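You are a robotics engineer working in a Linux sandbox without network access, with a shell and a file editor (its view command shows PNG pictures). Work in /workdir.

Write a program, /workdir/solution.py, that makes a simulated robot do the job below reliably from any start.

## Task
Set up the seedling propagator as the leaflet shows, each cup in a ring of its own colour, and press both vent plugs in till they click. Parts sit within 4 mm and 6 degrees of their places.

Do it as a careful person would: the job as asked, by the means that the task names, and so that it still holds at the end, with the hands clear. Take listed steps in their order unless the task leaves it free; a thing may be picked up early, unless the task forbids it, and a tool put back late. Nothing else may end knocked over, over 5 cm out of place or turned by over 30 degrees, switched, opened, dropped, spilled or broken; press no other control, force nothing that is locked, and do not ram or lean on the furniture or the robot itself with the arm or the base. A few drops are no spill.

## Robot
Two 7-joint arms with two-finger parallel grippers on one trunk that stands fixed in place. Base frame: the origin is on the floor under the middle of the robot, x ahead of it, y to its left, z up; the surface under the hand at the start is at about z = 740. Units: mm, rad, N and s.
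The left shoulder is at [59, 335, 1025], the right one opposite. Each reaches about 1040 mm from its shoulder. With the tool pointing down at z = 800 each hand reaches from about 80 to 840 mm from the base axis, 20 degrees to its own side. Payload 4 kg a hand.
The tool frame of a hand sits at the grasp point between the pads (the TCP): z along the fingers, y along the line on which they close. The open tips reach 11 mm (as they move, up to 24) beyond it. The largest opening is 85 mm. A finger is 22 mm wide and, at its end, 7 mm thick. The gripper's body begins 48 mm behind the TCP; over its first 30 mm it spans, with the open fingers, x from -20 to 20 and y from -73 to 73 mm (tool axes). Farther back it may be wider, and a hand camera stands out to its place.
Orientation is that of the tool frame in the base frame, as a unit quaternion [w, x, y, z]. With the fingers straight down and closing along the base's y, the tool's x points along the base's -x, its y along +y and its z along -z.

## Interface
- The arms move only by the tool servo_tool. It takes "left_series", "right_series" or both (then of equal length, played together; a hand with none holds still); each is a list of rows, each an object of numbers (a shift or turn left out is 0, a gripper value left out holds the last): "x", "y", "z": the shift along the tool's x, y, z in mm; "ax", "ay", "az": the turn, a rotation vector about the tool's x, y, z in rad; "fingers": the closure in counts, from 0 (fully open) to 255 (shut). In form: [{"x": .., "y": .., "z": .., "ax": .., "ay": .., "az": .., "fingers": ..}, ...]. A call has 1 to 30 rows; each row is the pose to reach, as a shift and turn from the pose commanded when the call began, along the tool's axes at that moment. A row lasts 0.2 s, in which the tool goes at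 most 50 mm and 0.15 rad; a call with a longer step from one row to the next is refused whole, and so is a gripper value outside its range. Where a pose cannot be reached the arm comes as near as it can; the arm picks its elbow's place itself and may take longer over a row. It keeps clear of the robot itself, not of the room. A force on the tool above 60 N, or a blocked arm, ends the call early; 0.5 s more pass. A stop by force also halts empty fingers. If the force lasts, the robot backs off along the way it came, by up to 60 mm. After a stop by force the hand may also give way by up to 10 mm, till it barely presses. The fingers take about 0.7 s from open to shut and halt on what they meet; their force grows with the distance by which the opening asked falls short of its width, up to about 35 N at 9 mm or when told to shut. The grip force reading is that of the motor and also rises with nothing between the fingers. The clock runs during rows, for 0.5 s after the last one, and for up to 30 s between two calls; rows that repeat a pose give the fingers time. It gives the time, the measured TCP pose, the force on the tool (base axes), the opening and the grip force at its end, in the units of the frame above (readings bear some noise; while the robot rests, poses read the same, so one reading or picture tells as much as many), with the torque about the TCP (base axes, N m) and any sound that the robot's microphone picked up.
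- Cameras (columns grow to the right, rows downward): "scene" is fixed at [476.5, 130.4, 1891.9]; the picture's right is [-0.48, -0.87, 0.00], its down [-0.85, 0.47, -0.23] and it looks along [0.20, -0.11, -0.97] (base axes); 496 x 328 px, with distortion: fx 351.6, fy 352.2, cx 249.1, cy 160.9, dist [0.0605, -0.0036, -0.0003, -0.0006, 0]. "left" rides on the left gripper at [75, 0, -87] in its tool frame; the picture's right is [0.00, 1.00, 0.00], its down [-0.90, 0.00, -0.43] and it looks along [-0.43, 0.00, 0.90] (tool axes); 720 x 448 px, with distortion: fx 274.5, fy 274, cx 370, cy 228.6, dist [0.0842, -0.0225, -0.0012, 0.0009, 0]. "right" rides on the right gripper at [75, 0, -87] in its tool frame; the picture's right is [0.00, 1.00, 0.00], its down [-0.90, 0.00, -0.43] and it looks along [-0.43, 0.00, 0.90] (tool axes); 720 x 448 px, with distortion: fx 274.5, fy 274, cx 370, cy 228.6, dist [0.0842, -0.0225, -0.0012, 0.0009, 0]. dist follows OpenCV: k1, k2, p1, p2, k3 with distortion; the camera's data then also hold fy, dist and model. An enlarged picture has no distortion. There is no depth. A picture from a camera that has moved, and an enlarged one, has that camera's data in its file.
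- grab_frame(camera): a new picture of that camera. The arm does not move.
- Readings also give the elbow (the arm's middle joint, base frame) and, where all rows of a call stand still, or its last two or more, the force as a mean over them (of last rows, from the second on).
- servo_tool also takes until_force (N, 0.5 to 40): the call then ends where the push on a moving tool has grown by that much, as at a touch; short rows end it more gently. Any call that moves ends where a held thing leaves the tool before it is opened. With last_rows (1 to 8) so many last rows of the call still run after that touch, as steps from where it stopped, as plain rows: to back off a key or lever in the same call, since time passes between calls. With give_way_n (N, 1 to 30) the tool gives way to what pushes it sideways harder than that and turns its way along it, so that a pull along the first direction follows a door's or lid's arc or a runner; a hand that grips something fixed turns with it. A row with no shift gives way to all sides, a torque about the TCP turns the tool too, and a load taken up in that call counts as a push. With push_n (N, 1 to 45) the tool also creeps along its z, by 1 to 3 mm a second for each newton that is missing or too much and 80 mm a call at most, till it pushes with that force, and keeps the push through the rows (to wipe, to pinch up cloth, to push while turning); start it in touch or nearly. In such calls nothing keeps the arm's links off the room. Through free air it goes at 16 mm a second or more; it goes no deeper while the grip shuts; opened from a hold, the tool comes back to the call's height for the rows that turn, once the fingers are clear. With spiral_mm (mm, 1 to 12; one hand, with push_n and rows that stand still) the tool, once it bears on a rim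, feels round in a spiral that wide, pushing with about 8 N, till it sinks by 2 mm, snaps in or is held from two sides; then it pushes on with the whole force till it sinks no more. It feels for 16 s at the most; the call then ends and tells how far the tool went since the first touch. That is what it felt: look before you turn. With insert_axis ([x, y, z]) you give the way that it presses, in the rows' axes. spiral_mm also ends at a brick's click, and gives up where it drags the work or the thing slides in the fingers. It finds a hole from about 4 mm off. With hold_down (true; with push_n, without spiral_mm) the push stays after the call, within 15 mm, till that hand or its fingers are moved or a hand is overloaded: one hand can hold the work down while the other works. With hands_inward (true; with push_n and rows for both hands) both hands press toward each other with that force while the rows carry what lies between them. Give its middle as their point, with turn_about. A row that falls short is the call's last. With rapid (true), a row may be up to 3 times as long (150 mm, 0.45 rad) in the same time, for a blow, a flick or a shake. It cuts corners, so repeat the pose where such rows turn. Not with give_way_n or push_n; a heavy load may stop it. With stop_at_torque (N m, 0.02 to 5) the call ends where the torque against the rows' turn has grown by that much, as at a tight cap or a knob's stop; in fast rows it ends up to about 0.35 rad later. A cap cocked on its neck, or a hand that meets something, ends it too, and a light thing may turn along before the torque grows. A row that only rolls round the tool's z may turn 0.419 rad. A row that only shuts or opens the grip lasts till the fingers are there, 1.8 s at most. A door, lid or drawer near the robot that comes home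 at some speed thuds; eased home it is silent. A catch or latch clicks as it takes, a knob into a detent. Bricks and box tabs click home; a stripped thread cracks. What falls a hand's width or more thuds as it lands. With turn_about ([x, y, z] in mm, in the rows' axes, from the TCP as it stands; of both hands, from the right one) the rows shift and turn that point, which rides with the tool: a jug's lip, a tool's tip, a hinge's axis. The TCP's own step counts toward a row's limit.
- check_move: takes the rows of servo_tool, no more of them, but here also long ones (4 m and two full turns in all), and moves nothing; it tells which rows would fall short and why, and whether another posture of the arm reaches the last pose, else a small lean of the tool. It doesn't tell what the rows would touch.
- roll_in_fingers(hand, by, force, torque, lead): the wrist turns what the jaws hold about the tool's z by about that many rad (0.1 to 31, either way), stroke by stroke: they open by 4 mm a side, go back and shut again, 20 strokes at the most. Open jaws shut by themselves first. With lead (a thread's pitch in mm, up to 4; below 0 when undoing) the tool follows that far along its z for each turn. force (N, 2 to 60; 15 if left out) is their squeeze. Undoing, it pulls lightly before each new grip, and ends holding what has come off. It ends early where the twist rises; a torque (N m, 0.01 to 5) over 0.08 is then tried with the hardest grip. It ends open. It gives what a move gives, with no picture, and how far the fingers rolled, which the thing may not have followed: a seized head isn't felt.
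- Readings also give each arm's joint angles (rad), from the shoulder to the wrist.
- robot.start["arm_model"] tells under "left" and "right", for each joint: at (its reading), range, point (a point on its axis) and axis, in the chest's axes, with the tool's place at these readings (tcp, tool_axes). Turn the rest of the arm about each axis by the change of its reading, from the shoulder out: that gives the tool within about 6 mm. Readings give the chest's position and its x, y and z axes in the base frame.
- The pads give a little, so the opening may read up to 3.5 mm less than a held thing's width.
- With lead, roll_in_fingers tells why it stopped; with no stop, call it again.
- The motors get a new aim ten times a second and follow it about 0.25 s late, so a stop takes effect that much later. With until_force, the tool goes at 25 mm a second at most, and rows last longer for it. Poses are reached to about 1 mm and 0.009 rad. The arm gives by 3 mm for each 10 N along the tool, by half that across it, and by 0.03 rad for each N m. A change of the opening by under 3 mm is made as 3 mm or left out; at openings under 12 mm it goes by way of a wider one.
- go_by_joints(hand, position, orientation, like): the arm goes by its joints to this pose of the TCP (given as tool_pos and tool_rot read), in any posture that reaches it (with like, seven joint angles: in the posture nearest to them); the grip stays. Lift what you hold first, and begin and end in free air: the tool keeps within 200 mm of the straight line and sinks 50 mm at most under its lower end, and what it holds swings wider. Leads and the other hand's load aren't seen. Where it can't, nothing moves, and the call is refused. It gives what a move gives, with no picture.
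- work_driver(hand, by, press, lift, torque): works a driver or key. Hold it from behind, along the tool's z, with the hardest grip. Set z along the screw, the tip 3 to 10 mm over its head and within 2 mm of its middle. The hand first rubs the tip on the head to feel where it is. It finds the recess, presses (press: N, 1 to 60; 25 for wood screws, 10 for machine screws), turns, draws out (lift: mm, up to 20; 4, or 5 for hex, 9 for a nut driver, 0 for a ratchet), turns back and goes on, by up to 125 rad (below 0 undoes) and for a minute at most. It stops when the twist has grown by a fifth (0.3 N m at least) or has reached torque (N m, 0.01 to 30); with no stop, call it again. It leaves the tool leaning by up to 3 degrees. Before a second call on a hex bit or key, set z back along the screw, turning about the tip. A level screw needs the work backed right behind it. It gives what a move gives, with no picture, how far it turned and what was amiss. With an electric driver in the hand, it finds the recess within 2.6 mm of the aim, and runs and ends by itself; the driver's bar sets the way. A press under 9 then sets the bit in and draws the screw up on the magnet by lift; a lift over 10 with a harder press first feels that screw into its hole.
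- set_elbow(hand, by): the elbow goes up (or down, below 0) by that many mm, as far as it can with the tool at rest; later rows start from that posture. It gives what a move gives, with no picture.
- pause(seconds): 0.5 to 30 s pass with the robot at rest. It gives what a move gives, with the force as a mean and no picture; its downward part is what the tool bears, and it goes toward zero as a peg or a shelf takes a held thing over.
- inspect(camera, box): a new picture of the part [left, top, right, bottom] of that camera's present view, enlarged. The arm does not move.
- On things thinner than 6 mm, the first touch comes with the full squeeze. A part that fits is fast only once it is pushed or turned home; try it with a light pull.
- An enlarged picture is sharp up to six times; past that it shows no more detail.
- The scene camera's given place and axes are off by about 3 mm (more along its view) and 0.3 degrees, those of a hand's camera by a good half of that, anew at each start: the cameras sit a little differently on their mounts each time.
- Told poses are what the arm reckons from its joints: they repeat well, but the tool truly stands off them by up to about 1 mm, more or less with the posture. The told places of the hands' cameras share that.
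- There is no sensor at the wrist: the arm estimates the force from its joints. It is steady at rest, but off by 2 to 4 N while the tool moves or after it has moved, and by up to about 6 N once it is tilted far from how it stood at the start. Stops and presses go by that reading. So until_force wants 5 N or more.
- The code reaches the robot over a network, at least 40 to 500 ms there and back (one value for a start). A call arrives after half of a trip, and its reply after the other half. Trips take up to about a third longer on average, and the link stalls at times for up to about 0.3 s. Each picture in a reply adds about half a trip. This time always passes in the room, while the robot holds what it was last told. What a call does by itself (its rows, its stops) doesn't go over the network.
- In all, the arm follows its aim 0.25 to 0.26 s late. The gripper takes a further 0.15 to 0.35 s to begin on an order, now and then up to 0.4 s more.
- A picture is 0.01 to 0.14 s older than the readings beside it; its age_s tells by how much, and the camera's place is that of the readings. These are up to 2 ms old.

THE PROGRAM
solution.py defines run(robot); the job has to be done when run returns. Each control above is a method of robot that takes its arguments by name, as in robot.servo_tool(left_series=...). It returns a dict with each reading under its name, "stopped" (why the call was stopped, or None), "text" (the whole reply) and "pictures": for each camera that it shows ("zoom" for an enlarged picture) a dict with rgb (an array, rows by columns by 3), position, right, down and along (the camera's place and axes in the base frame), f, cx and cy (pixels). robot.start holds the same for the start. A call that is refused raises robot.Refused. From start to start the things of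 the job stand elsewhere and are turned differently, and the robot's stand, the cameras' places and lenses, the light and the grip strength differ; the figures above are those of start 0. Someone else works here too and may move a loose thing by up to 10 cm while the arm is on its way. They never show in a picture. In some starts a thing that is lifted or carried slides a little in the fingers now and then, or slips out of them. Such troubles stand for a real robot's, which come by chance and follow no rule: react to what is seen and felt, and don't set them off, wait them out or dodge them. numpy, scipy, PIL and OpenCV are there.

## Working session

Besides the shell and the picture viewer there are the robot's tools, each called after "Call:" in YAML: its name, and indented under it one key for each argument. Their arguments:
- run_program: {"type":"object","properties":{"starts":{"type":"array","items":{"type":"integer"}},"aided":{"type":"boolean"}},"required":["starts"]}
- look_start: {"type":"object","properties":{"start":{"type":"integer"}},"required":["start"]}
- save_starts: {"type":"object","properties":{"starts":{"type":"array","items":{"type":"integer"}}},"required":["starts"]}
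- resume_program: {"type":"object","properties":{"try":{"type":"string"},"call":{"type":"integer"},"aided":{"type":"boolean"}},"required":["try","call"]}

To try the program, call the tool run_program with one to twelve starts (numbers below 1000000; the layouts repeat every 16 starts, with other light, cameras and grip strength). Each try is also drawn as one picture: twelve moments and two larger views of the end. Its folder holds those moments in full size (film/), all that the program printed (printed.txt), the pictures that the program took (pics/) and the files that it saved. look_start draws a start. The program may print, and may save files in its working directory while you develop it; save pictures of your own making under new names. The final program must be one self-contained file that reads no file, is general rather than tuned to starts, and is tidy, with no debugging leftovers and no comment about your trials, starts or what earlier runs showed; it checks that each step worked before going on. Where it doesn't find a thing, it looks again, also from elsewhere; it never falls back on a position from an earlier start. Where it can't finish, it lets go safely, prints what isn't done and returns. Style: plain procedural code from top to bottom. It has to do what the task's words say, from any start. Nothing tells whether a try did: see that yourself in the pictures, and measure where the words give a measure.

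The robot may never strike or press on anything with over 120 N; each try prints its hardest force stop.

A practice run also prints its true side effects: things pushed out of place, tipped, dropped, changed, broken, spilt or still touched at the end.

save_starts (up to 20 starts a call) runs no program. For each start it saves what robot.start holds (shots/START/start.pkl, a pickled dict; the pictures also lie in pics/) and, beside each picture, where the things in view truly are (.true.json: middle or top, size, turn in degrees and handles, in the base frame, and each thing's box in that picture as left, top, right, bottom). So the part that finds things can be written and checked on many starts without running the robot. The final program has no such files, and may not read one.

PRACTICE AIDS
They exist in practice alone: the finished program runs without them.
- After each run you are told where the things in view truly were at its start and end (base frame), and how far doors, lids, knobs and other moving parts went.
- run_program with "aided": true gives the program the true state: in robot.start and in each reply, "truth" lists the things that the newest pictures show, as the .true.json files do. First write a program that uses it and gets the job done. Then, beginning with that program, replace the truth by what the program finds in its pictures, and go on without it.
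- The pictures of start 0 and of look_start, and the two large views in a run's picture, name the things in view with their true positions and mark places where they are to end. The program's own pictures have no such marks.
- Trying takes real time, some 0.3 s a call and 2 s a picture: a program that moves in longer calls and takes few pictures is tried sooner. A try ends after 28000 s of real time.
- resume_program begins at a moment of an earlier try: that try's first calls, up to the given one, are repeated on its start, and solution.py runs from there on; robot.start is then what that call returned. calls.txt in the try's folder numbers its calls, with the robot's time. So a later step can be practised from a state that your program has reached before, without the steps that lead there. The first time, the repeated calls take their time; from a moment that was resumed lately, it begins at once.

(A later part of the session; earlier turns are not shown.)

```bash
cd /workdir && cat build.sh && wc -l src/*.py && cat src/a_head.py src/b_vision.py
```

```text
#!/bin/bash
# usage: build.sh final|dev|survey
cd /workdir; cat src/[a-f]_*.py > final.py
case $1 in
 final) cp final.py solution.py;;
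 dev) (cat final.py src/z_dev.py; echo "SURVEY_ONLY = False") > solution.py;;
 survey) (cat final.py src/z_dev.py; echo "SURVEY_ONLY = True") > solution.py;;
esac
python3 -m py_compile solution.py && wc -l final.py; python3 -m pyflakes final.py 2>/dev/null
  146 src/a_head.py
  237 src/b_vision.py
  102 src/c_world.py
  159 src/d_motion.py
   98 src/e_plan.py
   15 src/exp_common.py
  285 src/f_job.py
   18 src/kick.py
    8 src/m.py
   26 src/st.py
   43 src/stats.py
    8 src/t1.py
   29 src/t10.py
   28 src/t11.py
   21 src/t12.py
   10 src/t13.py
   13 src/t14.py
   10 src/t15.py
    8 src/t16.py
   35 src/t17.py
   24 src/t18.py
   39 src/t19.py
   14 src/t2.py
   46 src/t20.py
   19 src/t21.py
   27 src/t22.py
   15 src/t3.py
   22 src/t4.py
   10 src/t5.py
    8 src/t6.py
   14 src/t7.py
    8 src/t8.py
   32 src/t9.py
   20 src/vt.py
   39 src/x_drop.py
   48 src/x_kick.py
   15 src/x_noise.py
   91 src/z_dev.py
 1790 total
"""Sets up the seedling propagator: legs, deck, cups, dome and vent plugs, in the leaflet's order.

A pose of a thing is [x, y, yaw in degrees, height of its underside above the table].
A station of a hand is [x, y, z, az, tilt]: its TCP, the heading of its camera side and its lean from the vertical.
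"""
from functools import lru_cache
from itertools import islice, product

import cv2
import numpy as np
from scipy.spatial.transform import Rotation

TABLE = 740.0
SIDE = {'left': 1, 'right': -1}
WRIST = 309.5
REACH = 718.0

SOCKETS = [(-99, 62.5), (99, 62.5), (-99, -62.5), (99, -62.5)]
RINGS = [(0, 42), (-66, 42), (66, 42), (0, -42), (-66, -42), (66, -42)]
VENTS = [(-75, 0), (75, 0)]

# The leaflet's steps: for each part its carrier, its places on that, and its height above the base's underside.
STEPS = {'leg': ('base', SOCKETS, 4), 'deck': ('base', [(0, 0)], 38), 'cup': ('deck', RINGS, 9),
         'dome': ('base', [(0, 0)], 18), 'plug': ('dome', VENTS, 125)}
ROUND = ('leg', 'cup', 'plug')

# Things as upright blocks: middle (u, v), half sizes, rounding, top. The table's blocks are walls at its ends.
SHAPES = {
    'table': [(u, 0, 100, 2000, 0, 2000) for u in (-705, 705)],
    'leaflet': [(0, v + 100, 210, 100, 0, 1.7 * (v + 20)) for v in range(0, 141, 20)],
    'base': [(0, 0, 130, 95, 0, 18), *[(0, v, 130, 1.5, 0, 30) for v in (-93.5, 93.5)],
             *[(u, 0, 1.5, 95, 0, 30) for u in (-128.5, 128.5)]],
    'deck': [(0, 0, 110, 75, 0, 4), (0, 0, 25, 3, 0, 32)],
    'dome': [(0, 0, 125, 90, 0, 105), (0, 0, 30, 6, 0, 131)],
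    'leg': [(0, 0, 0, 0, 11, 33), (0, 0, 0, 0, 3, 45)],
    'cup': [(0, 0, 0, 0, 22.5, 50), (0, 0, 0, 0, 18, 85)],
    'plug': [(0, 0, 0, 0, 13, 19)],
}

S = {}


class Mishap(Exception):
    """A step didn't work."""


# ---------------------------------------------------------------- geometry

def unit(az):
    return np.array([np.cos(np.radians(az)), np.sin(np.radians(az)), 0.0])


def up(h):
    return np.array([0.0, 0.0, h])


def wrap(angle, period=360.0):
    return (angle + period / 2) % period - period / 2


def apart(a, b):
    return float(np.hypot(a[0] - b[0], a[1] - b[1]))


def place(pose, uv=(0, 0), h=0.0):
    """The points at uv in a thing's own axes, h above its underside."""
    return np.r_[pose[:2], TABLE + pose[3] + h] + np.asarray(uv, float) @ [unit(pose[2]), unit(pose[2] + 90)]


def within(pose, points, half_u, half_v):
    """Whether all the points lie in a rectangle round a pose."""
    uv = (points[..., :2] - pose[:2]) @ np.c_[unit(pose[2]), unit(pose[2] + 90)][:2]
    return bool((np.abs(uv) <= (half_u, half_v)).all())


def circle(radius, n, centre=(0, 0)):
    a = np.linspace(0, 2 * np.pi, n, endpoint=False)
    return np.c_[np.cos(a), np.sin(a)] * radius + centre


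def patch(us, vs):
    return np.array([(u, v) for u in us for v in vs], float)


def frame(half_u, half_v, gap=8.0, corner=0.0):
    """Points along a rectangle's sides."""
    us = np.linspace(corner - half_u, half_u - corner, int(2 * half_u / gap) + 1)
    vs = np.linspace(corner - half_v, half_v - corner, int(2 * half_v / gap) + 1)
    return np.vstack([patch(us, (-half_v, half_v)), patch((-half_u, half_u), vs)])


@lru_cache(maxsize=None)
def underside(kind):
    _, _, half_u, half_v, radius, _ = SHAPES[kind][0]
    return circle(radius, 8) if radius else patch(np.linspace(-half_u, half_u, 11), np.linspace(-half_v, half_v, 9))


def axes(station):
    (ca, ct), (sa, st) = np.cos(np.radians(station[3:])), np.sin(np.radians(station[3:]))
    return np.array([[ca * ct, sa, ca * st], [sa * ct, -ca, sa * st], [st, 0, -ct]])


def shifted(station, rise=0.0, back=0.0):
    return station + np.r_[up(rise) - back * unit(station[3]), 0, 0]


def wrist(station):
    return station[:3] - WRIST * axes(station)[:, 2]


def arm(hand, station):
    """The line from the shoulder to the wrist."""
    return wrist(station) - (59, 335 * SIDE[hand], 1025)


def tip(width):
    """How far the fingertips reach beyond the TCP at an opening."""
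    return np.sqrt(57.5 ** 2 - (width / 2 - 5.7) ** 2) - 33.0


def finger_points(width):
    """The outline of the finger on the tool's +y side."""
    sections = ((0, 11, 7), (9, 11, 9), (18, 11, 13), (28, 13, 18), (38, 14, 24), (50, 19, 32), (62, 20, 32))
    return np.array([(x, width / 2 + y, tip(width) - back) for back, half, thick in sections
                     for x in (-half, 0, half) for y in np.linspace(0, thick, 2 if thick < 15 else 3)])


@lru_cache(maxsize=None)
def tool_points(width):
    """The outline of fingers, gripper body, wrist and camera in the tool frame."""
    finger = finger_points(width)
    body = [(x, y, z) for z in (-55, -68) for x in (-20, 20) for y in np.linspace(-1, 1, 11) * max(width / 2 + 31, 58)]
    neck = [(x * (40 if z > -130 else 48), y * (64 if z > -90 else 48), z)
            for z in range(-78, -311, -16) for x, y in circle(1, 20)]
    camera = [(x, y, z) for x in (55, 75, 100) for y in (-22, 0, 22) for z in (-80, -125)]
    return np.vstack([finger, finger * [1, -1, 1], body, neck, camera])


def gaps(points, solid):
    """How far points stay from each of the blocks."""
    c, s = np.cos(np.radians(solid[:, 2])), np.sin(np.radians(solid[:, 2]))
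    dx, dy = points[:, :1] - solid[:, 0], points[:, 1:2] - solid[:, 1]
    du = np.maximum(np.abs(dx * c + dy * s) - solid[:, 3], 0)
    dv = np.maximum(np.abs(dy * c - dx * s) - solid[:, 4], 0)
    side = np.maximum(np.sqrt(du * du + dv * dv) - solid[:, 5], 0)
    return np.sqrt((side ** 2 + np.maximum(points[:, 2:] - solid[:, 6], 0) ** 2).min(0))

# ---------------------------------------------------------------- seeing

RED, GREEN, BLUE = np.eye(3)
ANY = np.zeros(3)


def round_edge(radius, top, low, rises, centre=(0, 0)):
    """A circular edge; a radius below 0 is a hole. The colour `rises` grows on leaving the material."""
    out = circle(1, int(np.clip(3 * abs(radius), 12, 48)))
    return [(*(centre + abs(radius) * n), *(np.sign(radius) * n), top, low, *rises) for n in out]


def straight_edges(half_u, half_v, top, low, rises, gap, corner):
    return [(u, v, np.trunc(u / half_u), np.trunc(v / half_v), top, low, *rises)
            for u, v in frame(half_u, half_v, gap, corner)]


def vent_edges(centre):
    return round_edge(13.5, 110.5, 105, RED, centre) + round_edge(-8.2, 109.5, 105, RED, centre)


# Edges for exact fits: place, outward normal, height of the wall's top and foot, colour step.
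EDGES = {kind: np.array(rows, float) for kind, rows in {
    'base': straight_edges(130, 95, 29.5, 0.5, RED, 4, 10),
    'deck': [row for uv in RINGS for row in round_edge(27.7, 6, 4.5, -RED, uv) + round_edge(-23, 6, 4.5, -RED, uv)],
    'dome': vent_edges(VENTS[0]) + vent_edges(VENTS[1]) + straight_edges(30, 6, 130, 105, RED, 2, 3),
    'vent': vent_edges((0, 0)),
    'plug': round_edge(7, 19, 19, -BLUE) + round_edge(13, 16.5, 5, BLUE),
    'cup': round_edge(-20.3, 47.5, 44, -RED) + round_edge(22.5, 47.5, 33, ANY),
    'leg': round_edge(11, 5.5, 0.5, 4 * (GREEN - BLUE)) + round_edge(7.4, 33, 6, ANY) + 3 * round_edge(2.3, 45, 45, -GREEN),
    'socket': round_edge(-10.9, 11, 5, 2 * GREEN) + round_edge(12.9, 11, 6, 4 * RED),
}.items()}


def flanks(profile, share, margin=0.0):
    """Points on both sides of a lying part's axis, from its radius at places along it."""
    return np.array([(u, side * (share * radius + margin)) for u, radius in profile for side in (-1, 1)])


CUP_PROFILE = [(-37, 15), (-31, 16), (-25, 17), (-19, 18), (-13, 19.5), (-4, 22.5), (2, 22.5)]
LEG_PROFILE = [(-20, 11), (-18, 11), (-10, 7.4), (-3, 7.4), (3, 7.4), (8, 7.4), (17, 2.5), (20, 2.5)]

# Patterns for searching: colour class, whether it is wanted there, height, places.
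PATTERNS = {
    'table': [('lit', True, 0, frame(588, 338, 12)), ('lit', False, 0, frame(612, 362, 12))],
    'base': [('green', True, 27, frame(127, 92)), ('green', False, 15, frame(146, 111))],
    'deck': [('dark', True, 4, np.vstack([frame(105, 72.5, 8, 20), patch((-95, -80, -65, -50, 50, 65, 80, 95), (-8, 8))])),
             ('dark', False, 5, np.vstack([circle(25.3, 16, uv) for uv in RINGS]))],
    'dome': [('green', True, 109, np.vstack([circle(11, 12, uv) for uv in VENTS])),
             ('green', True, 126, patch(range(-25, 26, 5), (-2.5, 0, 2.5))),
             ('green', False, 108, np.vstack([circle(r, 12, uv) for uv in VENTS for r in (3, 21)]))],
    'leaflet': [('grey', True, 8, patch(range(-205, 206, 10), (5,))), ('grey', True, 70, patch(range(-205, 206, 10), (41,))),
                ('table', True, 0, patch(range(-205, 206, 10), (-10,))), ('table', True, 0, patch((-228, -220, 220, 228), (0, 5)))],
    'cup': [('plant', True, 45, np.vstack([circle(r, 16) for r in (6, 12, 17)])), ('plant', False, 46, circle(25, 32))],
    'plug': [('orange', True, 18, circle(10.3, 16)), ('orange', False, 19, circle(2.5, 4)), ('orange', False, 12, circle(21, 16))],
    'leg': [('metal', True, 4, circle(8.5, 16)), ('metal', True, 25, circle(3.5, 6)),
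            ('ground', True, 2, np.vstack([circle(r, 24) for r in (15, 21)]))],
    'fallen cup': [('pot', True, 20, np.vstack([flanks(CUP_PROFILE, share) for share in (0.3, 0.83)])),
                   ('pot', False, 20, np.vstack([flanks(CUP_PROFILE, 1, 4.5), patch((-47, 13), (-12, -4, 4, 12))])),
                   ('plant', True, 28, patch(range(10, 26, 3), (-2.5, 0, 2.5)))],
    'fallen leg': [('metal', True, 9, np.vstack([flanks(LEG_PROFILE, share) for share in (0.2, 0.75)])),
                   ('ground', True, 8, np.vstack([flanks(LEG_PROFILE, 1, 4), patch((-28,), (-7, 0, 7)), [(29, 0)]]))],
}
CLEAR_MATCH = 0.2
CELL = 2.5
GRID_X, GRID_Y = np.arange(400, 1300, CELL), np.arange(-850, 850, CELL)


def ramp(value, zero, one):
    return np.clip((value - zero) / (one - zero), 0, 1)


def pixels(pic, points):
    """Where points of the base frame fall in a picture; those out of its view fall far outside."""
    ray = (points - pic['position']) @ np.c_[pic['right'], pic['down'], pic['along']]
    depth = np.maximum(ray[..., 2], 1.0)
    x, y = ray[..., 0] / depth, ray[..., 1] / depth
    k1, k2, p1, p2, k3 = pic.get('dist', np.zeros(5))
    r2 = np.minimum(x * x + y * y, 2.5)
    gain = 1 + r2 * (k1 + r2 * (k2 + r2 * k3))
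    x, y = x * gain + 2 * p1 * x * y + p2 * (r2 + 2 * x * x), y * gain + p1 * (r2 + 2 * y * y) + 2 * p2 * x * y
    uv = np.stack([pic['cx'] + pic['f'] * x, pic['cy'] + pic.get('fy', pic['f']) * y], -1)
    return np.clip(uv, -2000, 3000).astype(np.float32)


def sample(image, uv):
    return cv2.remap(image, uv, None, cv2.INTER_LINEAR)


def log_colours(pic):
    """Red and blue against green, and brightness, as logarithms."""
    r, g, b = np.log(cv2.GaussianBlur(pic['rgb'].astype(np.float32), (0, 0), 0.8) + 6).transpose(2, 0, 1)
    return np.dstack([r - g, b - g, g])


def table_tint(pics):
    """The commonest colour in front of the robot is the table's; it serves as each camera's white balance."""
    points = np.stack(np.meshgrid(np.arange(560, 1000, 4), np.arange(-500, 500, 4), [TABLE]), -1)[:, :, 0]
    seen = np.vstack([sample(log_colours(pic), pixels(pic, points)).reshape(-1, 3) for pic in pics])
    seen = seen[seen[:, 2] > 0]
    seen = seen[seen[:, 2] > np.percentile(seen[:, 2], 35), :2]
    tint = np.median(seen, 0)
    for radius in (0.1, 0.06, 0.04, 0.03, 0.03):
        tint = np.median(seen[np.linalg.norm(seen - tint, axis=1) < radius], 0)
    return tint


def develop(pic, p, R, width, tint):
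    """Adds to a hand camera's picture what the fingers leave free, its levelled colours and its colour classes."""
    free = np.ones(pic['rgb'].shape[:2], np.float32)
    finger = finger_points(width)
    finger = (finger - [0, width / 2, 0]) * [1, 0.7, 1] + [0, width / 2, 0]
    knuckle = np.vstack([finger[finger[:, 2] < tip(width) - 30], [(x, y, -58) for x in (-20, 20) for y in (8, 60)]])
    body = np.array([(x, y, z) for x in (-20, 20) for y in (-60, 60) for z in (-48, -60)])
    for part in (finger[finger[:, 2] > tip(width) - 40], knuckle, body):
        for mirror in ([1, 1, 1], [1, -1, 1]):
            cv2.fillConvexPoly(free, cv2.convexHull(pixels(pic, p + part * mirror @ R.T).round().astype(np.int32)), 0)
    free[[0, -1]] = free[:, [0, -1]] = 0
    a, b, light = (log_colours(pic) - np.r_[tint, 0].astype(np.float32)).transpose(2, 0, 1)
    plain = ramp(np.hypot(a, b), 0.07, 0.03)
    level = np.percentile(light[(plain > 0.5) | (light > np.percentile(light, 99))], 65)
    light = light - level
    green = ramp(a, -0.08, -0.25) * ramp(b - 0.6 * a, -0.3, -0.1)
    table = plain * ramp(light, -1.0, -0.7)
    grey = ramp(b, 0.015, 0.06) * ramp(abs(a + 0.04), 0.14, 0.08) * ramp(light, -1.1, -0.8)
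    pic.update(
        free=cv2.erode(free, np.ones((5, 5))), green=green, table=table, grey=grey, ground=np.maximum(table, green),
        levelled=cv2.GaussianBlur(pic['rgb'].astype(np.float32), (0, 0), 0.7) / np.exp(level + np.r_[tint[0], 0, tint[1]]).astype(np.float32),
        lit=table * ramp(light, -0.48, -0.29),
        metal=grey * ramp(light, 0.2, 0.08),
        dark=ramp(light, -0.45, -0.8) * ramp(np.hypot(a, b - 0.05), 0.35, 0.2),
        pot=np.maximum(np.maximum(grey, ramp(a, 0.08, 0.2)), ramp(b, -0.45, -0.7) * ramp(a, -0.1, 0.0)),
        plant=ramp(0.6 * np.minimum(a, 0) - b, 0.1, 0.26) * ramp(a, 0.11, 0.05),
        orange=ramp(a, 0.12, 0.3) * ramp(-b - 0.25 * a, 0.0, 0.06))
    return pic


def plan_view(pics, colour, height, xs, ys):
    """A colour class as seen from above on the level at a height: its weighted sum over the pictures, and the weight."""
    points = np.stack(np.meshgrid(xs, ys, [TABLE + height], indexing='ij'), -1)[:, :, 0]
    total, weight = np.zeros((2, len(xs), len(ys)), np.float32)
    for pic in pics:
        uv, ray = pixels(pic, points), points - pic['position']
        steep = ray[..., 2] ** 2 / (ray ** 2).sum(-1)
        w = sample(pic['free'], uv) * steep * (steep > 0.2)
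        total += w * sample(pic[colour], uv)
        weight += w
    return total / np.maximum(weight, 1e-3) * (weight > 0), (weight > 0).astype(np.float32)


def find(pics, kind, height=0.0, near=None, span=30.0, yaws=(0,), most=1):
    """The best matches of a thing's pattern as (score, pose), anywhere or within a span of a place."""
    size = max(np.linalg.norm(layer[3], axis=1).max() for layer in PATTERNS[kind])
    xs, ys = GRID_X, GRID_Y
    if near is not None:
        xs, ys = (c + CELL * np.arange(-int((span + size) / CELL) - 2, int((span + size) / CELL) + 3) for c in near[:2])
    views = [plan_view(pics, colour, height + h, xs, ys) for colour, _, h, _ in PATTERNS[kind]]
    best, best_yaw = np.zeros((2, len(xs), len(ys)), np.float32)
    for yaw in yaws:
        score = np.ones_like(best)
        for (_, wanted, _, places), (share, seen) in zip(PATTERNS[kind], views):
            cells = np.round(places @ np.array([unit(yaw)[:2], unit(yaw + 90)[:2]]) / CELL).astype(int)
            half = np.abs(cells).max()
            kernel = np.zeros((2 * half + 1,) * 2, np.float32)
            np.add.at(kernel, tuple((cells + half).T), 1 / len(cells))
            hits, visible = (cv2.filter2D(m, -1, kernel, borderType=cv2.BORDER_CONSTANT) for m in (share, seen))
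            score *= np.clip((hits if wanted else visible - hits) / np.maximum(visible, 0.6), 0, 1)
        best_yaw[score > best] = yaw
        best = np.maximum(best, score)
    if near is not None:
        best *= np.hypot(xs[:, None] - near[0], ys - near[1]) <= span
    matches = []
    for _ in range(most):
        i, j = np.unravel_index(best.argmax(), best.shape)
        matches.append((float(best[i, j]), np.array([xs[i], ys[j], best_yaw[i, j], height])))
        best *= np.hypot(xs[:, None] - xs[i], ys - ys[j]) > 1.3 * size
    return matches


def edge_match(pic, kind, poses, blur):
    """For each pose, how clearly the picture shows the thing's edges there (0 to 1)."""
    edges = EDGES[kind]
    turn = np.exp(1j * np.radians(poses[:, 2:3]))
    at = poses[:, :1] + 1j * poses[:, 1:2] + turn * (edges[:, 0] + 1j * edges[:, 1])
    out = turn * (edges[:, 2] + 1j * edges[:, 3])
    eye = pic['position']
    wall_seen = ((eye[0] + 1j * eye[1] - at) * out.conj()).real > 0
    z = TABLE + poses[:, 3:] + np.where(wall_seen, edges[:, 5], edges[:, 4])
    gap = max(1.3 * (eye[2] - z.mean()) / pic['f'], blur)
    inner, outer = (pixels(pic, np.dstack([q.real, q.imag, z])) for q in (at - gap * out, at + gap * out))
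    step = sample(pic['levelled'], outer) - sample(pic['levelled'], inner)
    step = np.where(edges[:, 6:].any(1), np.maximum((step * edges[:, 6:]).sum(-1), 0), np.abs(step).mean(-1))
    visible = sample(pic['free'], inner) * sample(pic['free'], outer)
    return (step / (step + 0.15) * visible).sum(1) / max(visible.sum(1).max(), 0.25 * len(edges))


def fit(pic, kind, pose, span=4.0):
    """Refines a pose by the thing's edges; gives the match and the pose. Big things get some play in height, too."""
    size = np.abs(EDGES[kind][:, :2]).max()
    turns = np.degrees(1 / size) if size > 50 else 0.0
    best = pose
    for step, n in ((span / 6, 6), (0.6, 2), (0.4, 1), (0.4, 1), (0.2, 1), (0.2, 1), (0.1, 1), (0.1, 1)):
        k = np.arange(-n, n + 1) * step
        tries = best + np.stack(np.meshgrid(k, k, k[::1 + (n > 2)] * turns if turns else [0.0],
                                            k * 2 if turns and n < 6 else [0.0]), -1).reshape(-1, 4)
        match = edge_match(pic, kind, tries, 0.7 * step) * (1 - 0.001 * (tries[:, 3] - pose[3]) ** 2)
        best = tries[match.argmax()]
    return float(match.max()), np.r_[best[:3], pose[3]]


def share(pics, colour, points):
    """How much of a colour class the pictures show at the points; NaN if these are mostly hidden."""
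    uvs = [pixels(pic, points[None]) for pic in pics]
    seen = sum(sample(pic['free'], uv).sum() for pic, uv in zip(pics, uvs))
    shown = sum((sample(pic[colour], uv) * sample(pic['free'], uv)).sum() for pic, uv in zip(pics, uvs))
    return shown / seen if seen > 0.6 * len(points) else np.nan


def shows(pics, kind, pose):
    """False if the pictures clearly show no such thing at a pose."""
    colour, _, h, places = PATTERNS[kind][0]
    return not share(pics, colour, place(pose, places, h)) < 0.15


def colour_at(pics, pose, radius, h, centre=(0, 0)):
    """The colour of a cup's rim or of a ring; None if it is hidden."""
    uvs = [pixels(pic, place(pose, circle(radius, 24, centre), h)[None]) for pic in pics]
    seen = np.vstack([sample(pic['levelled'], uv)[sample(pic['free'], uv) > 0.5] for pic, uv in zip(pics, uvs)])
    if len(seen) < 4:
        return None
    r, g, b = np.log(seen + 0.03).T
    return 'yellow' if np.median(b - g) < -0.26 else 'red' if np.median(r - g) > 0.04 else 'white'


def own_colour(pics, kind, pose):
    return colour_at(pics, pose, 21.7, 46.5) if kind == 'cup' else None
```

```bash
cd /workdir && cat src/c_world.py src/d_motion.py
```

```text
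# ---------------------------------------------------------------- what stands where

def things(*kinds):
    return [thing for thing in S['things'] if thing['kind'] in kinds]


def the(kind):
    return things(kind)[0]


def open_slots(kind):
    taken = [thing['slot'] for thing in things(kind)]
    return [slot for slot in range(len(STEPS[kind][1])) if slot not in taken]


def slot_pose(kind, slot, carrier=None):
    _, places, height = STEPS[kind]
    carrier = the('base')['pose'] if carrier is None else carrier
    return np.r_[place(carrier, places[slot])[:2], carrier[2], height]


def slot_colour(kind, slot):
    return S['rings'][slot] if kind == 'cup' else None


def set_base(pose):
    """Notes where the base is, and with it all that has been fitted."""
    base = the('base')
    base['pose'] = np.r_[pose[:2], base['pose'][2] + wrap(pose[2] - base['pose'][2], 180), 0]
    for thing in S['things']:
        if thing['slot'] is not None:
            thing['pose'] = slot_pose(thing['kind'], thing['slot'])


def on_table(points):
    return within(the('table')['pose'], points, 595, 345)


def blocks(but=None):
    """All that a hand has to keep off: x, y, yaw, half sizes, rounding and top of each block."""
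    rows = [(*place(thing['pose'], (u, v))[:2], thing['pose'][2], *size, TABLE + thing['pose'][3] + top)
            for thing in S['things'] if thing is not but for u, v, *size, top in SHAPES[thing['kind']]]
    return np.array(rows, float).reshape(-1, 7)


def sightings(pics, kind, height=0.0, least=0.4, near=None, span=30.0):
    """The poses at which the pictures show things of a kind that aren't fitted yet, the clearest first."""
    yaws = (0,) if kind in ROUND else range(-130, -49, 2) if kind in ('table', 'leaflet') else range(-180, 0, 3)
    fitted = [thing['pose'] for thing in things(kind) if thing['slot'] is not None]
    return [pose for score, pose in find(pics, kind, height, near, span, yaws, most=10)
            if score > least and all(apart(pose, other) > 25 for other in fitted)
            and (kind == 'table' or on_table(place(pose, (0, 150 if kind == 'leaflet' else 0))))]


def missing(pics):
    """The fitted parts that ought to be in plain view, and aren't there."""
    exposed = 'leg' if open_slots('deck') else 'cup' if open_slots('dome') else 'plug'
    return [thing for thing in things(exposed) if thing['slot'] is not None and not shows(pics, exposed, thing['pose'])]


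def take_stock(pics):
    """Lists anew all that isn't fitted yet."""
    for kind in ('table', 'leaflet', 'base'):
        poses = sightings(pics, kind, least=0.3)
        if not things(kind):
            if not poses:
                raise Mishap('the %s was not found' % kind)
            S['things'].append(dict(kind=kind, pose=poses[0], colour=None, slot=None))
        elif poses and kind == 'base':
            set_base(poses[0])
        elif poses:
            the(kind)['pose'] = poses[0]
    for thing in missing(pics):
        thing['slot'] = None
    S['things'] = [thing for thing in S['things'] if thing['kind'] not in STEPS or thing['slot'] is not None]
    base = the('base')['pose']
    for kind, (_, _, height) in STEPS.items():
        wanted = len(open_slots(kind))
        if wanted:
            poses = [pose for pose in sightings(pics, kind) if not within(base, pose, 130, 95)]
            if len(poses) < wanted:
                poses += sightings(pics, kind, height, near=base, span=125)
            S['things'] += [dict(kind=kind, pose=pose, colour=own_colour(pics, kind, pose), slot=None) for pose in poses[:wanted]]


def stray_in(pic, near):
    """The kind of a part that the picture shows where none is known to be."""
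    for kind in STEPS:
        for pose in sightings([pic], kind, 0.0, 0.7, near, 200) if open_slots(kind) else ():
            if all(apart(pose, thing['pose']) > 20 for thing in things(kind)) and not within(the('base')['pose'], pose, 130, 95):
                return kind
    return None


def locate(pic, kind, pose, span):
    """The exact pose of a thing that stands within a span of where it was; None if the picture doesn't show it."""
    yaws = (0,) if kind in ROUND else pose[2] + np.arange(-30, 31, 3)
    rough = find([pic], kind, pose[3], pose, span, yaws)[0][1]
    match, exact = max((fit(pic, kind, start, 6.0) for start in (pose, rough)), key=lambda result: result[0])
    return exact if match > CLEAR_MATCH else None


# ---------------------------------------------------------------- moving

def tool(hand):
    """The measured place and axes of a hand."""
    w, x, y, z = S['now'][hand + '_tool_rot']
    return np.array(S['now'][hand + '_tool_pos']), Rotation.from_quat([x, y, z, w]).as_matrix()


def stance(hand):
    """The measured station of a hand."""
    p, R = tool(hand)
    return np.r_[p, np.degrees(np.arctan2([R[0, 1], R[2, 0]], [-R[1, 1], -R[2, 2]]))]


def opening(hand):
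    return S['now'][hand + '_gripper_width']


def closure(width):
    return int(round(np.interp(width, [0, 8.8, 18.3, 35.3, 52.3, 68.5, 85], [255, 230, 200, 150, 100, 50, 0])))


def servo(hand, rows, **options):
    """Plays rows; gives why they were stopped, if they were."""
    S['now'] = S['robot'].servo_tool(**{hand + '_series': rows}, **options)
    S['heard'] += str(S['now'].get('heard') or '')
    return S['now']['stopped']


def fingers(hand, width):
    servo(hand, [dict(fingers=closure(width))])


def sweep(a, b, step):
    """The stations from a to b. The wrist goes straight, which keeps it within reach."""
    def stations(n):
        line = np.linspace(a, b, n + 1)
        line[:, :2] += (np.linspace(wrist(a), wrist(b), n + 1) - [wrist(station) for station in line])[:, :2]
        return line
    pace = np.linalg.norm(np.diff(stations(8)[:, :3], axis=0), axis=1).max()
    return list(stations(int(max(8 * pace / step, np.linalg.norm(b[3:] - a[3:]) / 7)) + 1)[1:])


def move(hand, *stations, width=None, step=35.0, **options):
    """Takes a hand through the stations. Only a move that feels its way may end short of them."""
    path = [stance(hand)]
    for station in stations:
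        path += sweep(path[-1], station, step)
    path = path[1:] + ([] if options else path[-1:])
    p, R = tool(hand)
    for first in range(0, len(path), 24):
        part = path[first:first + 24]
        steps = [np.r_[R.T @ (station[:3] - p), Rotation.from_matrix(R.T @ axes(station)).as_rotvec()] for station in part]
        grip = {} if width is None else dict(fingers=closure(width))
        stopped = servo(hand, [dict(zip(('x', 'y', 'z', 'ax', 'ay', 'az'), map(float, row)), **grip) for row in steps], **options)
        p, R = part[-1][:3], axes(part[-1])
        if options and stopped:
            return
        if stopped or np.linalg.norm(tool(hand)[0] - p) > 15:
            raise Mishap('the %s hand did not get through: %s' % (hand, stopped or 'it fell short'))


def settle(hand, station):
    """Takes a hand to a station as exactly as it goes."""
    for _ in range(3):
        miss = stance(hand) - station
        if np.hypot(*miss[:2]) < 0.6 and abs(miss[2]) < 3 and np.abs(miss[3:]).max() < 0.3:
            break
        move(hand, station, step=20)


def feel_down(hand, station, step, force):
    """Lowers a hand to a station, or till it touches; gives how far above the station it is then."""
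    move(hand, station, step=step, until_force=force)
    return stance(hand)[2] - station[2]


def clearance(stations, points, solid):
    return min(gaps(station[:3] + points @ axes(station).T, solid).min(initial=99) for station in stations)


def route(hand, a, b, points, solid):
    """A way from a to b for points of the tool frame, high enough to pass over any loose part: its clearance, its stations."""
    floor = max(a[2], b[2], TABLE + 105 - (points @ axes(a).T)[:, 2].min())
    best = (-1.0, [])
    for rise, back in sorted(patch(range(0, 181, 30), (0, 70, 140, 210)), key=sum):
        via = [shifted(end, floor + rise - end[2], d) for end, d in ((a, 0), (a, back), (b, back), (b, 0))]
        path = [via[0]] + [station for i in range(3) for station in sweep(via[i], via[i + 1], 25)]
        if all(270 < np.linalg.norm(arm(hand, station)) < REACH + 8 for station in path):
            gap = clearance(path, points, solid)
            if gap > best[0] + 1:
                best = (gap, (via if back else via[::3]) + [b])
            if gap > 24:
                break
    return best


def hand_outline(hand):
    """Points of a hand and of its load, in the tool frame."""
    points = tool_points(round(opening(hand)) if S['load'] else 85)[::3]
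    return np.vstack([points, S['load']['outline']]) if S['load'] else points


def travel(hand, station):
    """Takes a hand to a station round all that is known. An empty hand opens; an elbow near a wall is drawn up."""
    load = S['load']
    gap, stations = route(hand, stance(hand), station, hand_outline(hand), blocks(load and load['thing']))
    if gap < 5:
        raise Mishap('there is no free way for the %s hand' % hand)
    move(hand, *stations, width=None if load else 85)
    if things('table') and not within(the('table')['pose'], np.array(S['now'][hand + '_elbow']), 440, 2000):
        S['now'] = S['robot'].set_elbow(hand=hand, by=40)


def parking(hand):
    return np.array([480.0, 370 * SIDE[hand], 1000, 0, 25])


def park(hand):
    if np.linalg.norm(stance(hand) - parking(hand)) > 20:
        travel(hand, parking(hand))


def make_room(hand):
    park('left' if hand == 'right' else 'right')


def unfold(hand):
    """Turns a hand's camera to the front, the way round that its last joint allows."""
    model = S['robot'].start['arm_model'][hand]
    way = float(np.sign(model['at'][6] * model['axis'][6][2]))
    servo(hand, [dict(az=0.14 * way), dict(az=0.28 * way)])
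    spot = (480.0, 300 * SIDE[hand], 1020)
    move(hand, np.r_[spot, 150 * way, 0], np.r_[spot, 0, 0], parking(hand), width=85)


def shoot(hand):
    return S['robot'].grab_frame(camera=hand)['pictures'][hand], *tool(hand), opening(hand)


def look(hand):
    return develop(*shoot(hand), S['tint'][hand])


def survey(count):
    """Looks over the whole table with both hands, each time from other places."""
    dx, dy = circle(45, 5)[count % 5] if count else (0, 0)
    pics = []
    for hand, side in SIDE.items():
        make_room(hand)
        shots = []
        for x, y, z, tilt in ((520, 350, 1020, 27), (740, 350, 1050, 42), (560, 60, 1020, 30)):
            travel(hand, np.array([x + dx, y * side - 40 + dy, z, 0, tilt]))
            shots.append(shoot(hand))
        S['tint'][hand] = table_tint([shot[0] for shot in shots])
        pics += [develop(*shot, S['tint'][hand]) for shot in shots]
    take_stock(pics)
```

```bash
cd /workdir && cat src/e_plan.py src/z_dev.py
```

```text
# ---------------------------------------------------------------- planning

# How parts are held: their width there, how high and how far behind their middle the fingertips' lower edge is,
# the openings before and in the grip, and for handles the hand's heading from the part's yaw.
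GRIPS = {
    'leg': [dict(width=15, low=17, behind=4, wide=38, shut=0)],
    'cup': [dict(width=45, low=35.5, behind=3, wide=63, shut=41)],
    'plug': [dict(width=26, low=6.5, behind=3, wide=46, shut=0)],
    'deck': [dict(width=50, low=7.5, behind=2, wide=70, shut=0, turn=90), dict(width=6, low=7.5, behind=6, wide=26, shut=0, turn=0)],
    'dome': [dict(width=60, low=108.5, behind=2, wide=80, shut=0, turn=90), dict(width=12, low=108.5, behind=6, wide=32, shut=0, turn=0)],
}


def grip_station(pose, az, tilt, grip):
    station = np.array([0.0, 0.0, 0.0, az, tilt])
    station[:3] = place(pose, h=grip['low']) - grip['behind'] * unit(az) - axes(station) @ (-11, 0, tip(grip['width']))
    return station


def effort(hand, station, width, solid):
    """How awkward a station is: turned far, near the end of the arm's reach, or close to things."""
    line = arm(hand, station)
    far = np.linalg.norm(line + up(110))
    turn = abs(wrap(station[3] - np.degrees(np.arctan2(line[1], line[0]))))
    if far > REACH or np.linalg.norm(line) < 300 or turn > 125 or station[1] * SIDE[hand] < -290:
        return np.inf
    gap = gaps(station[:3] + tool_points(width) @ axes(station).T, solid)
    return turn / 30 + max(far - 680, 0) / 15 + (0.5 * np.maximum(12 - gap, 0) + 20 * np.maximum(2 - gap, 0)).sum()


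def easiest(hand, pose, tilt, grip, width, solid):
    """The least effort with which a hand holds a part at a pose, and the station for it."""
    if 'turn' in grip:
        headings = wrap(pose[2] + grip['turn'] + np.array([0, 180]))
    else:
        headings = np.degrees(np.arctan2(pose[1] - 335 * SIDE[hand], pose[0])) + np.arange(-90, 91, 10)
    stations = [grip_station(pose, az, tilt, grip) for az in headings]
    return min(((effort(hand, station, width, solid), station) for station in stations), key=lambda pair: pair[0])


def plans(kind, pose, goal, grips, solid):
    """The ways in which one hand takes a part from a pose to a goal."""
    found = []
    for hand, tilt, grip in product(SIDE, range(25, 66, 5), grips):
        first, take = easiest(hand, pose, tilt, grip, grip['wide'], solid)
        if np.isfinite(first):
            second, put = easiest(hand, goal, tilt, grip, grip['width'] + 8, solid)
            found.append(dict(effort=first + second + abs(tilt - 37) / 6, hand=hand, grip=grip, take=take, put=put, goal=goal,
                              outline=(place(pose, underside(kind)) - take[:3]) @ axes(take)))
    return sorted((plan for plan in found if np.isfinite(plan['effort'])), key=lambda plan: plan['effort'])


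def passable(plan, solid):
    points = np.vstack([tool_points(plan['grip']['width'])[::3], plan['outline']])
    return route(plan['hand'], plan['take'], plan['put'], points, solid)[0] > 18


def detour(kind, pose, goal, solid):
    """A plan to put a part down on a free spot of the table from which a hand takes it to its goal with ease."""
    spots = [np.r_[place(the('table')['pose'], uv)[:2], goal[2] + turn, 0]
             for uv in patch(range(-480, 481, 30), range(-240, 91, 30)) for turn in range(-60, 61, 15)]
    spots.sort(key=lambda spot: apart(spot, pose) / 100 + abs(spot[2] - goal[2]) / 30)
    free = (spot for spot in spots if on_table(place(spot, underside(kind))) and gaps(place(spot, underside(kind)), solid).min() > 25)
    pairs = ((first, second) for spot in free
             for second in plans(kind, spot, goal, GRIPS[kind][:1], solid)[:1] if second['effort'] < 7
             for first in plans(kind, pose, spot, GRIPS[kind], solid)[:1])
    pairs = sorted(islice(pairs, 100), key=lambda pair: pair[0]['effort'] + pair[1]['effort'])
    return next((first for first, second in pairs[:30] if passable(first, solid) and passable(second, solid)), None)


def plan_for(thing, goal):
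    """How to move a part next: to its goal, or, if its handle lies badly, to a better spot first."""
    kind, pose, solid = thing['kind'], thing['pose'], blocks(thing)
    plan = next((plan for plan in plans(kind, pose, goal, GRIPS[kind][:1], solid) if passable(plan, solid)), None)
    if kind not in ROUND and (plan is None or plan['effort'] > 8):
        plan = detour(kind, pose, goal, solid) or plan
    if plan is None:
        raise Mishap('no way was found to move the ' + kind)
    return plan


def next_part(kind):
    """A loose part and its slot. One that is in the base already goes first; the others are paired from right to left."""
    def slots_for(colour):
        return sorted((slot for slot in open_slots(kind) if slot_colour(kind, slot) == colour),
                      key=lambda slot: slot_pose(kind, slot)[1])
    parts = sorted((thing for thing in things(kind) if thing['slot'] is None), key=lambda thing: thing['pose'][1])
    for part in parts:
        if part['pose'][3] > 2 and slots_for(part['colour']):
            return part, min(slots_for(part['colour']), key=lambda slot: apart(slot_pose(kind, slot), part['pose']))
    for slot in open_slots(kind):
        colour = slot_colour(kind, slot)
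        fitting = [part for part in parts if part['colour'] == colour]
        if fitting:
            return fitting[min(slots_for(colour).index(slot), len(fitting) - 1)], slot
    raise Mishap('no fitting %s was found' % kind)


# ======== development wrapper (not part of the final program)
import pickle as _pickle, builtins as _bi, time as _time, traceback as _tb
_OUT = open('log.txt', 'w'); _LOG = []; _D = dict(calls=0, truth=[], known={}, t=0, elbow=1e9, rel=None)
np.set_printoptions(precision=1, suppress=True, linewidth=220)
def name(k, c): return c + ' ' + k if c else k
def _log(*a): _bi.print(*a, file=_OUT, flush=True)
def print(*a):
    _log('PRINT', *a); _bi.print('t%.0f' % _D['t'], *a)
class _Stop(BaseException): pass
def _tp(t): return np.array([t['centre'][0], t['centre'][1], t['yaw'], t['foot_top_z'][0] - TABLE])
def _true(kind, pose):
    c = [t for t in _D['truth'] if t['name'].endswith('dome' if kind == 'vent' else 'base' if kind == 'socket' else kind)]
    if not c: return None
    ps = [(_tp(t), t['tilt']) for t in c]
    if kind == 'vent': ps = [(np.r_[place(p, uv)[:2], p[2:]], tl) for p, tl in ps for uv in VENTS]
    if kind == 'socket': ps = [(np.r_[place(p, uv)[:2], p[2:]], tl) for p, tl in ps for uv in SOCKETS]
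    return min(ps, key=lambda p: apart(p[0], pose))
def _err(kind, pose):
    t = _true(kind, pose)
    if t is None: return ''
    e = pose - t[0]; e[2] = 0 if kind in ROUND + ('vent', 'socket') else wrap(e[2], 180)
    return 'err %s tilt %s' % (e, t[1])
def _watch(r):
    if 'truth' not in r: return
    _D['truth'] = r['truth']; load = S.get('load')
    if load and 'left_tool_pos' in r:
        w, x, y, z = r[load['hand'] + '_tool_rot']; R = Rotation.from_quat([x, y, z, w]).as_matrix(); p = np.array(r[load['hand'] + '_tool_pos'])
        c = [t for t in r['truth'] if t['name'].endswith(load['thing']['kind'])]
        if c:
            t = min(c, key=lambda t: np.linalg.norm(t['centre'] - p)); rel = R.T @ (t['centre'] - p)
            if _D['rel'] is not None and (np.linalg.norm(rel - _D['rel'][0]) > 2.5 or abs(t['tilt'] - _D['rel'][1]) > 2):
                _log('SLID', t['name'], r['t'], 'tool frame', rel - _D['rel'][0], 'world', R @ (rel - _D['rel'][0]), 'tilt', t['tilt'], 'at', t['centre'])
            _D['rel'] = (rel, t['tilt'])
    elif not load: _D['rel'] = None
class _Proxy:
    def __init__(s, r): s._r = r; s.start = r.start; s.Refused = r.Refused
    def __getattr__(s, k):
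        def call(**kw):
            _D['calls'] += 1
            if _D['calls'] > 1000: raise _Stop('call cap')
            st = [f.name for f in _tb.extract_stack()[:-1] if not f.name.startswith(('_', '<')) and f.name not in ('servo', 'shoot', 'run')]
            st = '/'.join(st[st.index('install') + 1:] if 'install' in st else st[-4:])
            try: r = getattr(s._r, k)(**kw)
            except s.Refused as e:
                _log('REFUSED', st, e); raise
            _watch(r)
            if k == 'grab_frame':
                h = kw['camera']; pic = r['pictures'][h]; d = {a: b for a, b in pic.items() if a != 'rgb'}; p, R = tool(h); sn = stance(h)
                d.update(png=cv2.imencode('.png', pic['rgb'])[1].tobytes(), truth=r.get('truth'), tag=st + ' ' + _D.get('kind', ''), hand=h, p=p, R=R, width=opening(h), az=sn[3], tilt=sn[4], tint=S['tint'].get(h))
                _LOG.append(d); _log('  #%d pic %d %s' % (_D['calls'], len(_LOG) - 1, st))
            elif 't' in r:
                _D['t'] = r['t']; h = kw.get('hand') or ('left' if 'left_series' in kw else 'right')
                extra = [(a, r[a]) for a in r if a not in ('stopped', 'text', 't', 'chest position', 'chest axes', 'truth', 'pictures') and not a.startswith(('left_', 'right_', 'stopped')) and 'allow' not in a]
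                _log('  #%d %.0f %s %s %s F%s w%.1f el%s q%s' % (_D['calls'], r['t'], st, h[0], r[h + '_tool_pos'], r[h + '_ft_force'], r[h + '_gripper_width'], [int(v) for v in r[h + '_elbow']], r[h + '_joint angles'][4:]), (r['stopped'] or '')[:110], str(extra)[:220] if extra else '')
                if things('table'): _D['elbow'] = min(_D['elbow'], r['right_elbow'][1] - the('table')['pose'][1] + 612)
            return r
        return call
_fit = fit
def fit(pic, kind, pose, *a):
    m, q = _fit(pic, kind, pose, *a); _log('    fit %s %.2f %s %s' % (kind, m, q, _err(kind, q))); return m, q
_take_stock = take_stock
def take_stock(pics):
    _take_stock(pics)
    _log('STOCK', '; '.join('%s %s %s' % (name(t['kind'], t['colour']), t['pose'], t['slot']) for t in S['things']))
    if SURVEY_ONLY: raise _Stop('survey only')
_plan_for = plan_for
def plan_for(thing, goal):
    t0 = _time.process_time(); _D['kind'] = thing['kind']; p = _plan_for(thing, goal)
    _log('PLAN', name(thing['kind'], thing['colour']), thing['pose'], '->', p['goal'], 'effort %.1f' % p['effort'], p['hand'], p['take'][3:], p['put'][3:], p['grip']['width'], '%.1fs' % (_time.process_time() - t0)); return p
_feel_down = feel_down
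def feel_down(hand, station, step, force):
    v = _feel_down(hand, station, step, force); load = S['load']; txt = ''
    if load and _D['truth']:
        k = load['thing']['kind']; t = _true(k, load_pose()); c = _true(STEPS[k][0], load_pose())
        if t and c:
            g = min((np.r_[place(c[0], uv)[:2], c[0][2]] for uv in STEPS[k][1]), key=lambda g: apart(g, t[0]))
            txt = '%s true off %s yaw %.0f z %.0f tilt %s' % (k, t[0][:2] - g[:2], 0 if k in ROUND else wrap(t[0][2] - g[2], 180), t[0][3], t[1])
    _log('    FELT%d short %.1f miss %s %s' % (step, v, (stance(hand) - station)[:2], txt)); return v
_run = run
def _brief():
    out = []
    for t in _D['truth']:
        if t['tilt'] > 3: out.append('%s TILT %s at %s' % (t['name'], t['tilt'], t['centre']))
    return out
def run(robot):
    try: _run(_Proxy(robot))
    except _Stop as e: print('STOP', e)
    finally:
        _pickle.dump(_LOG, open('log.pkl', 'wb')); print('calls', _D['calls'], 'elbow-wall', round(_D['elbow']), 'cpu', round(_time.process_time()), *_brief())
```

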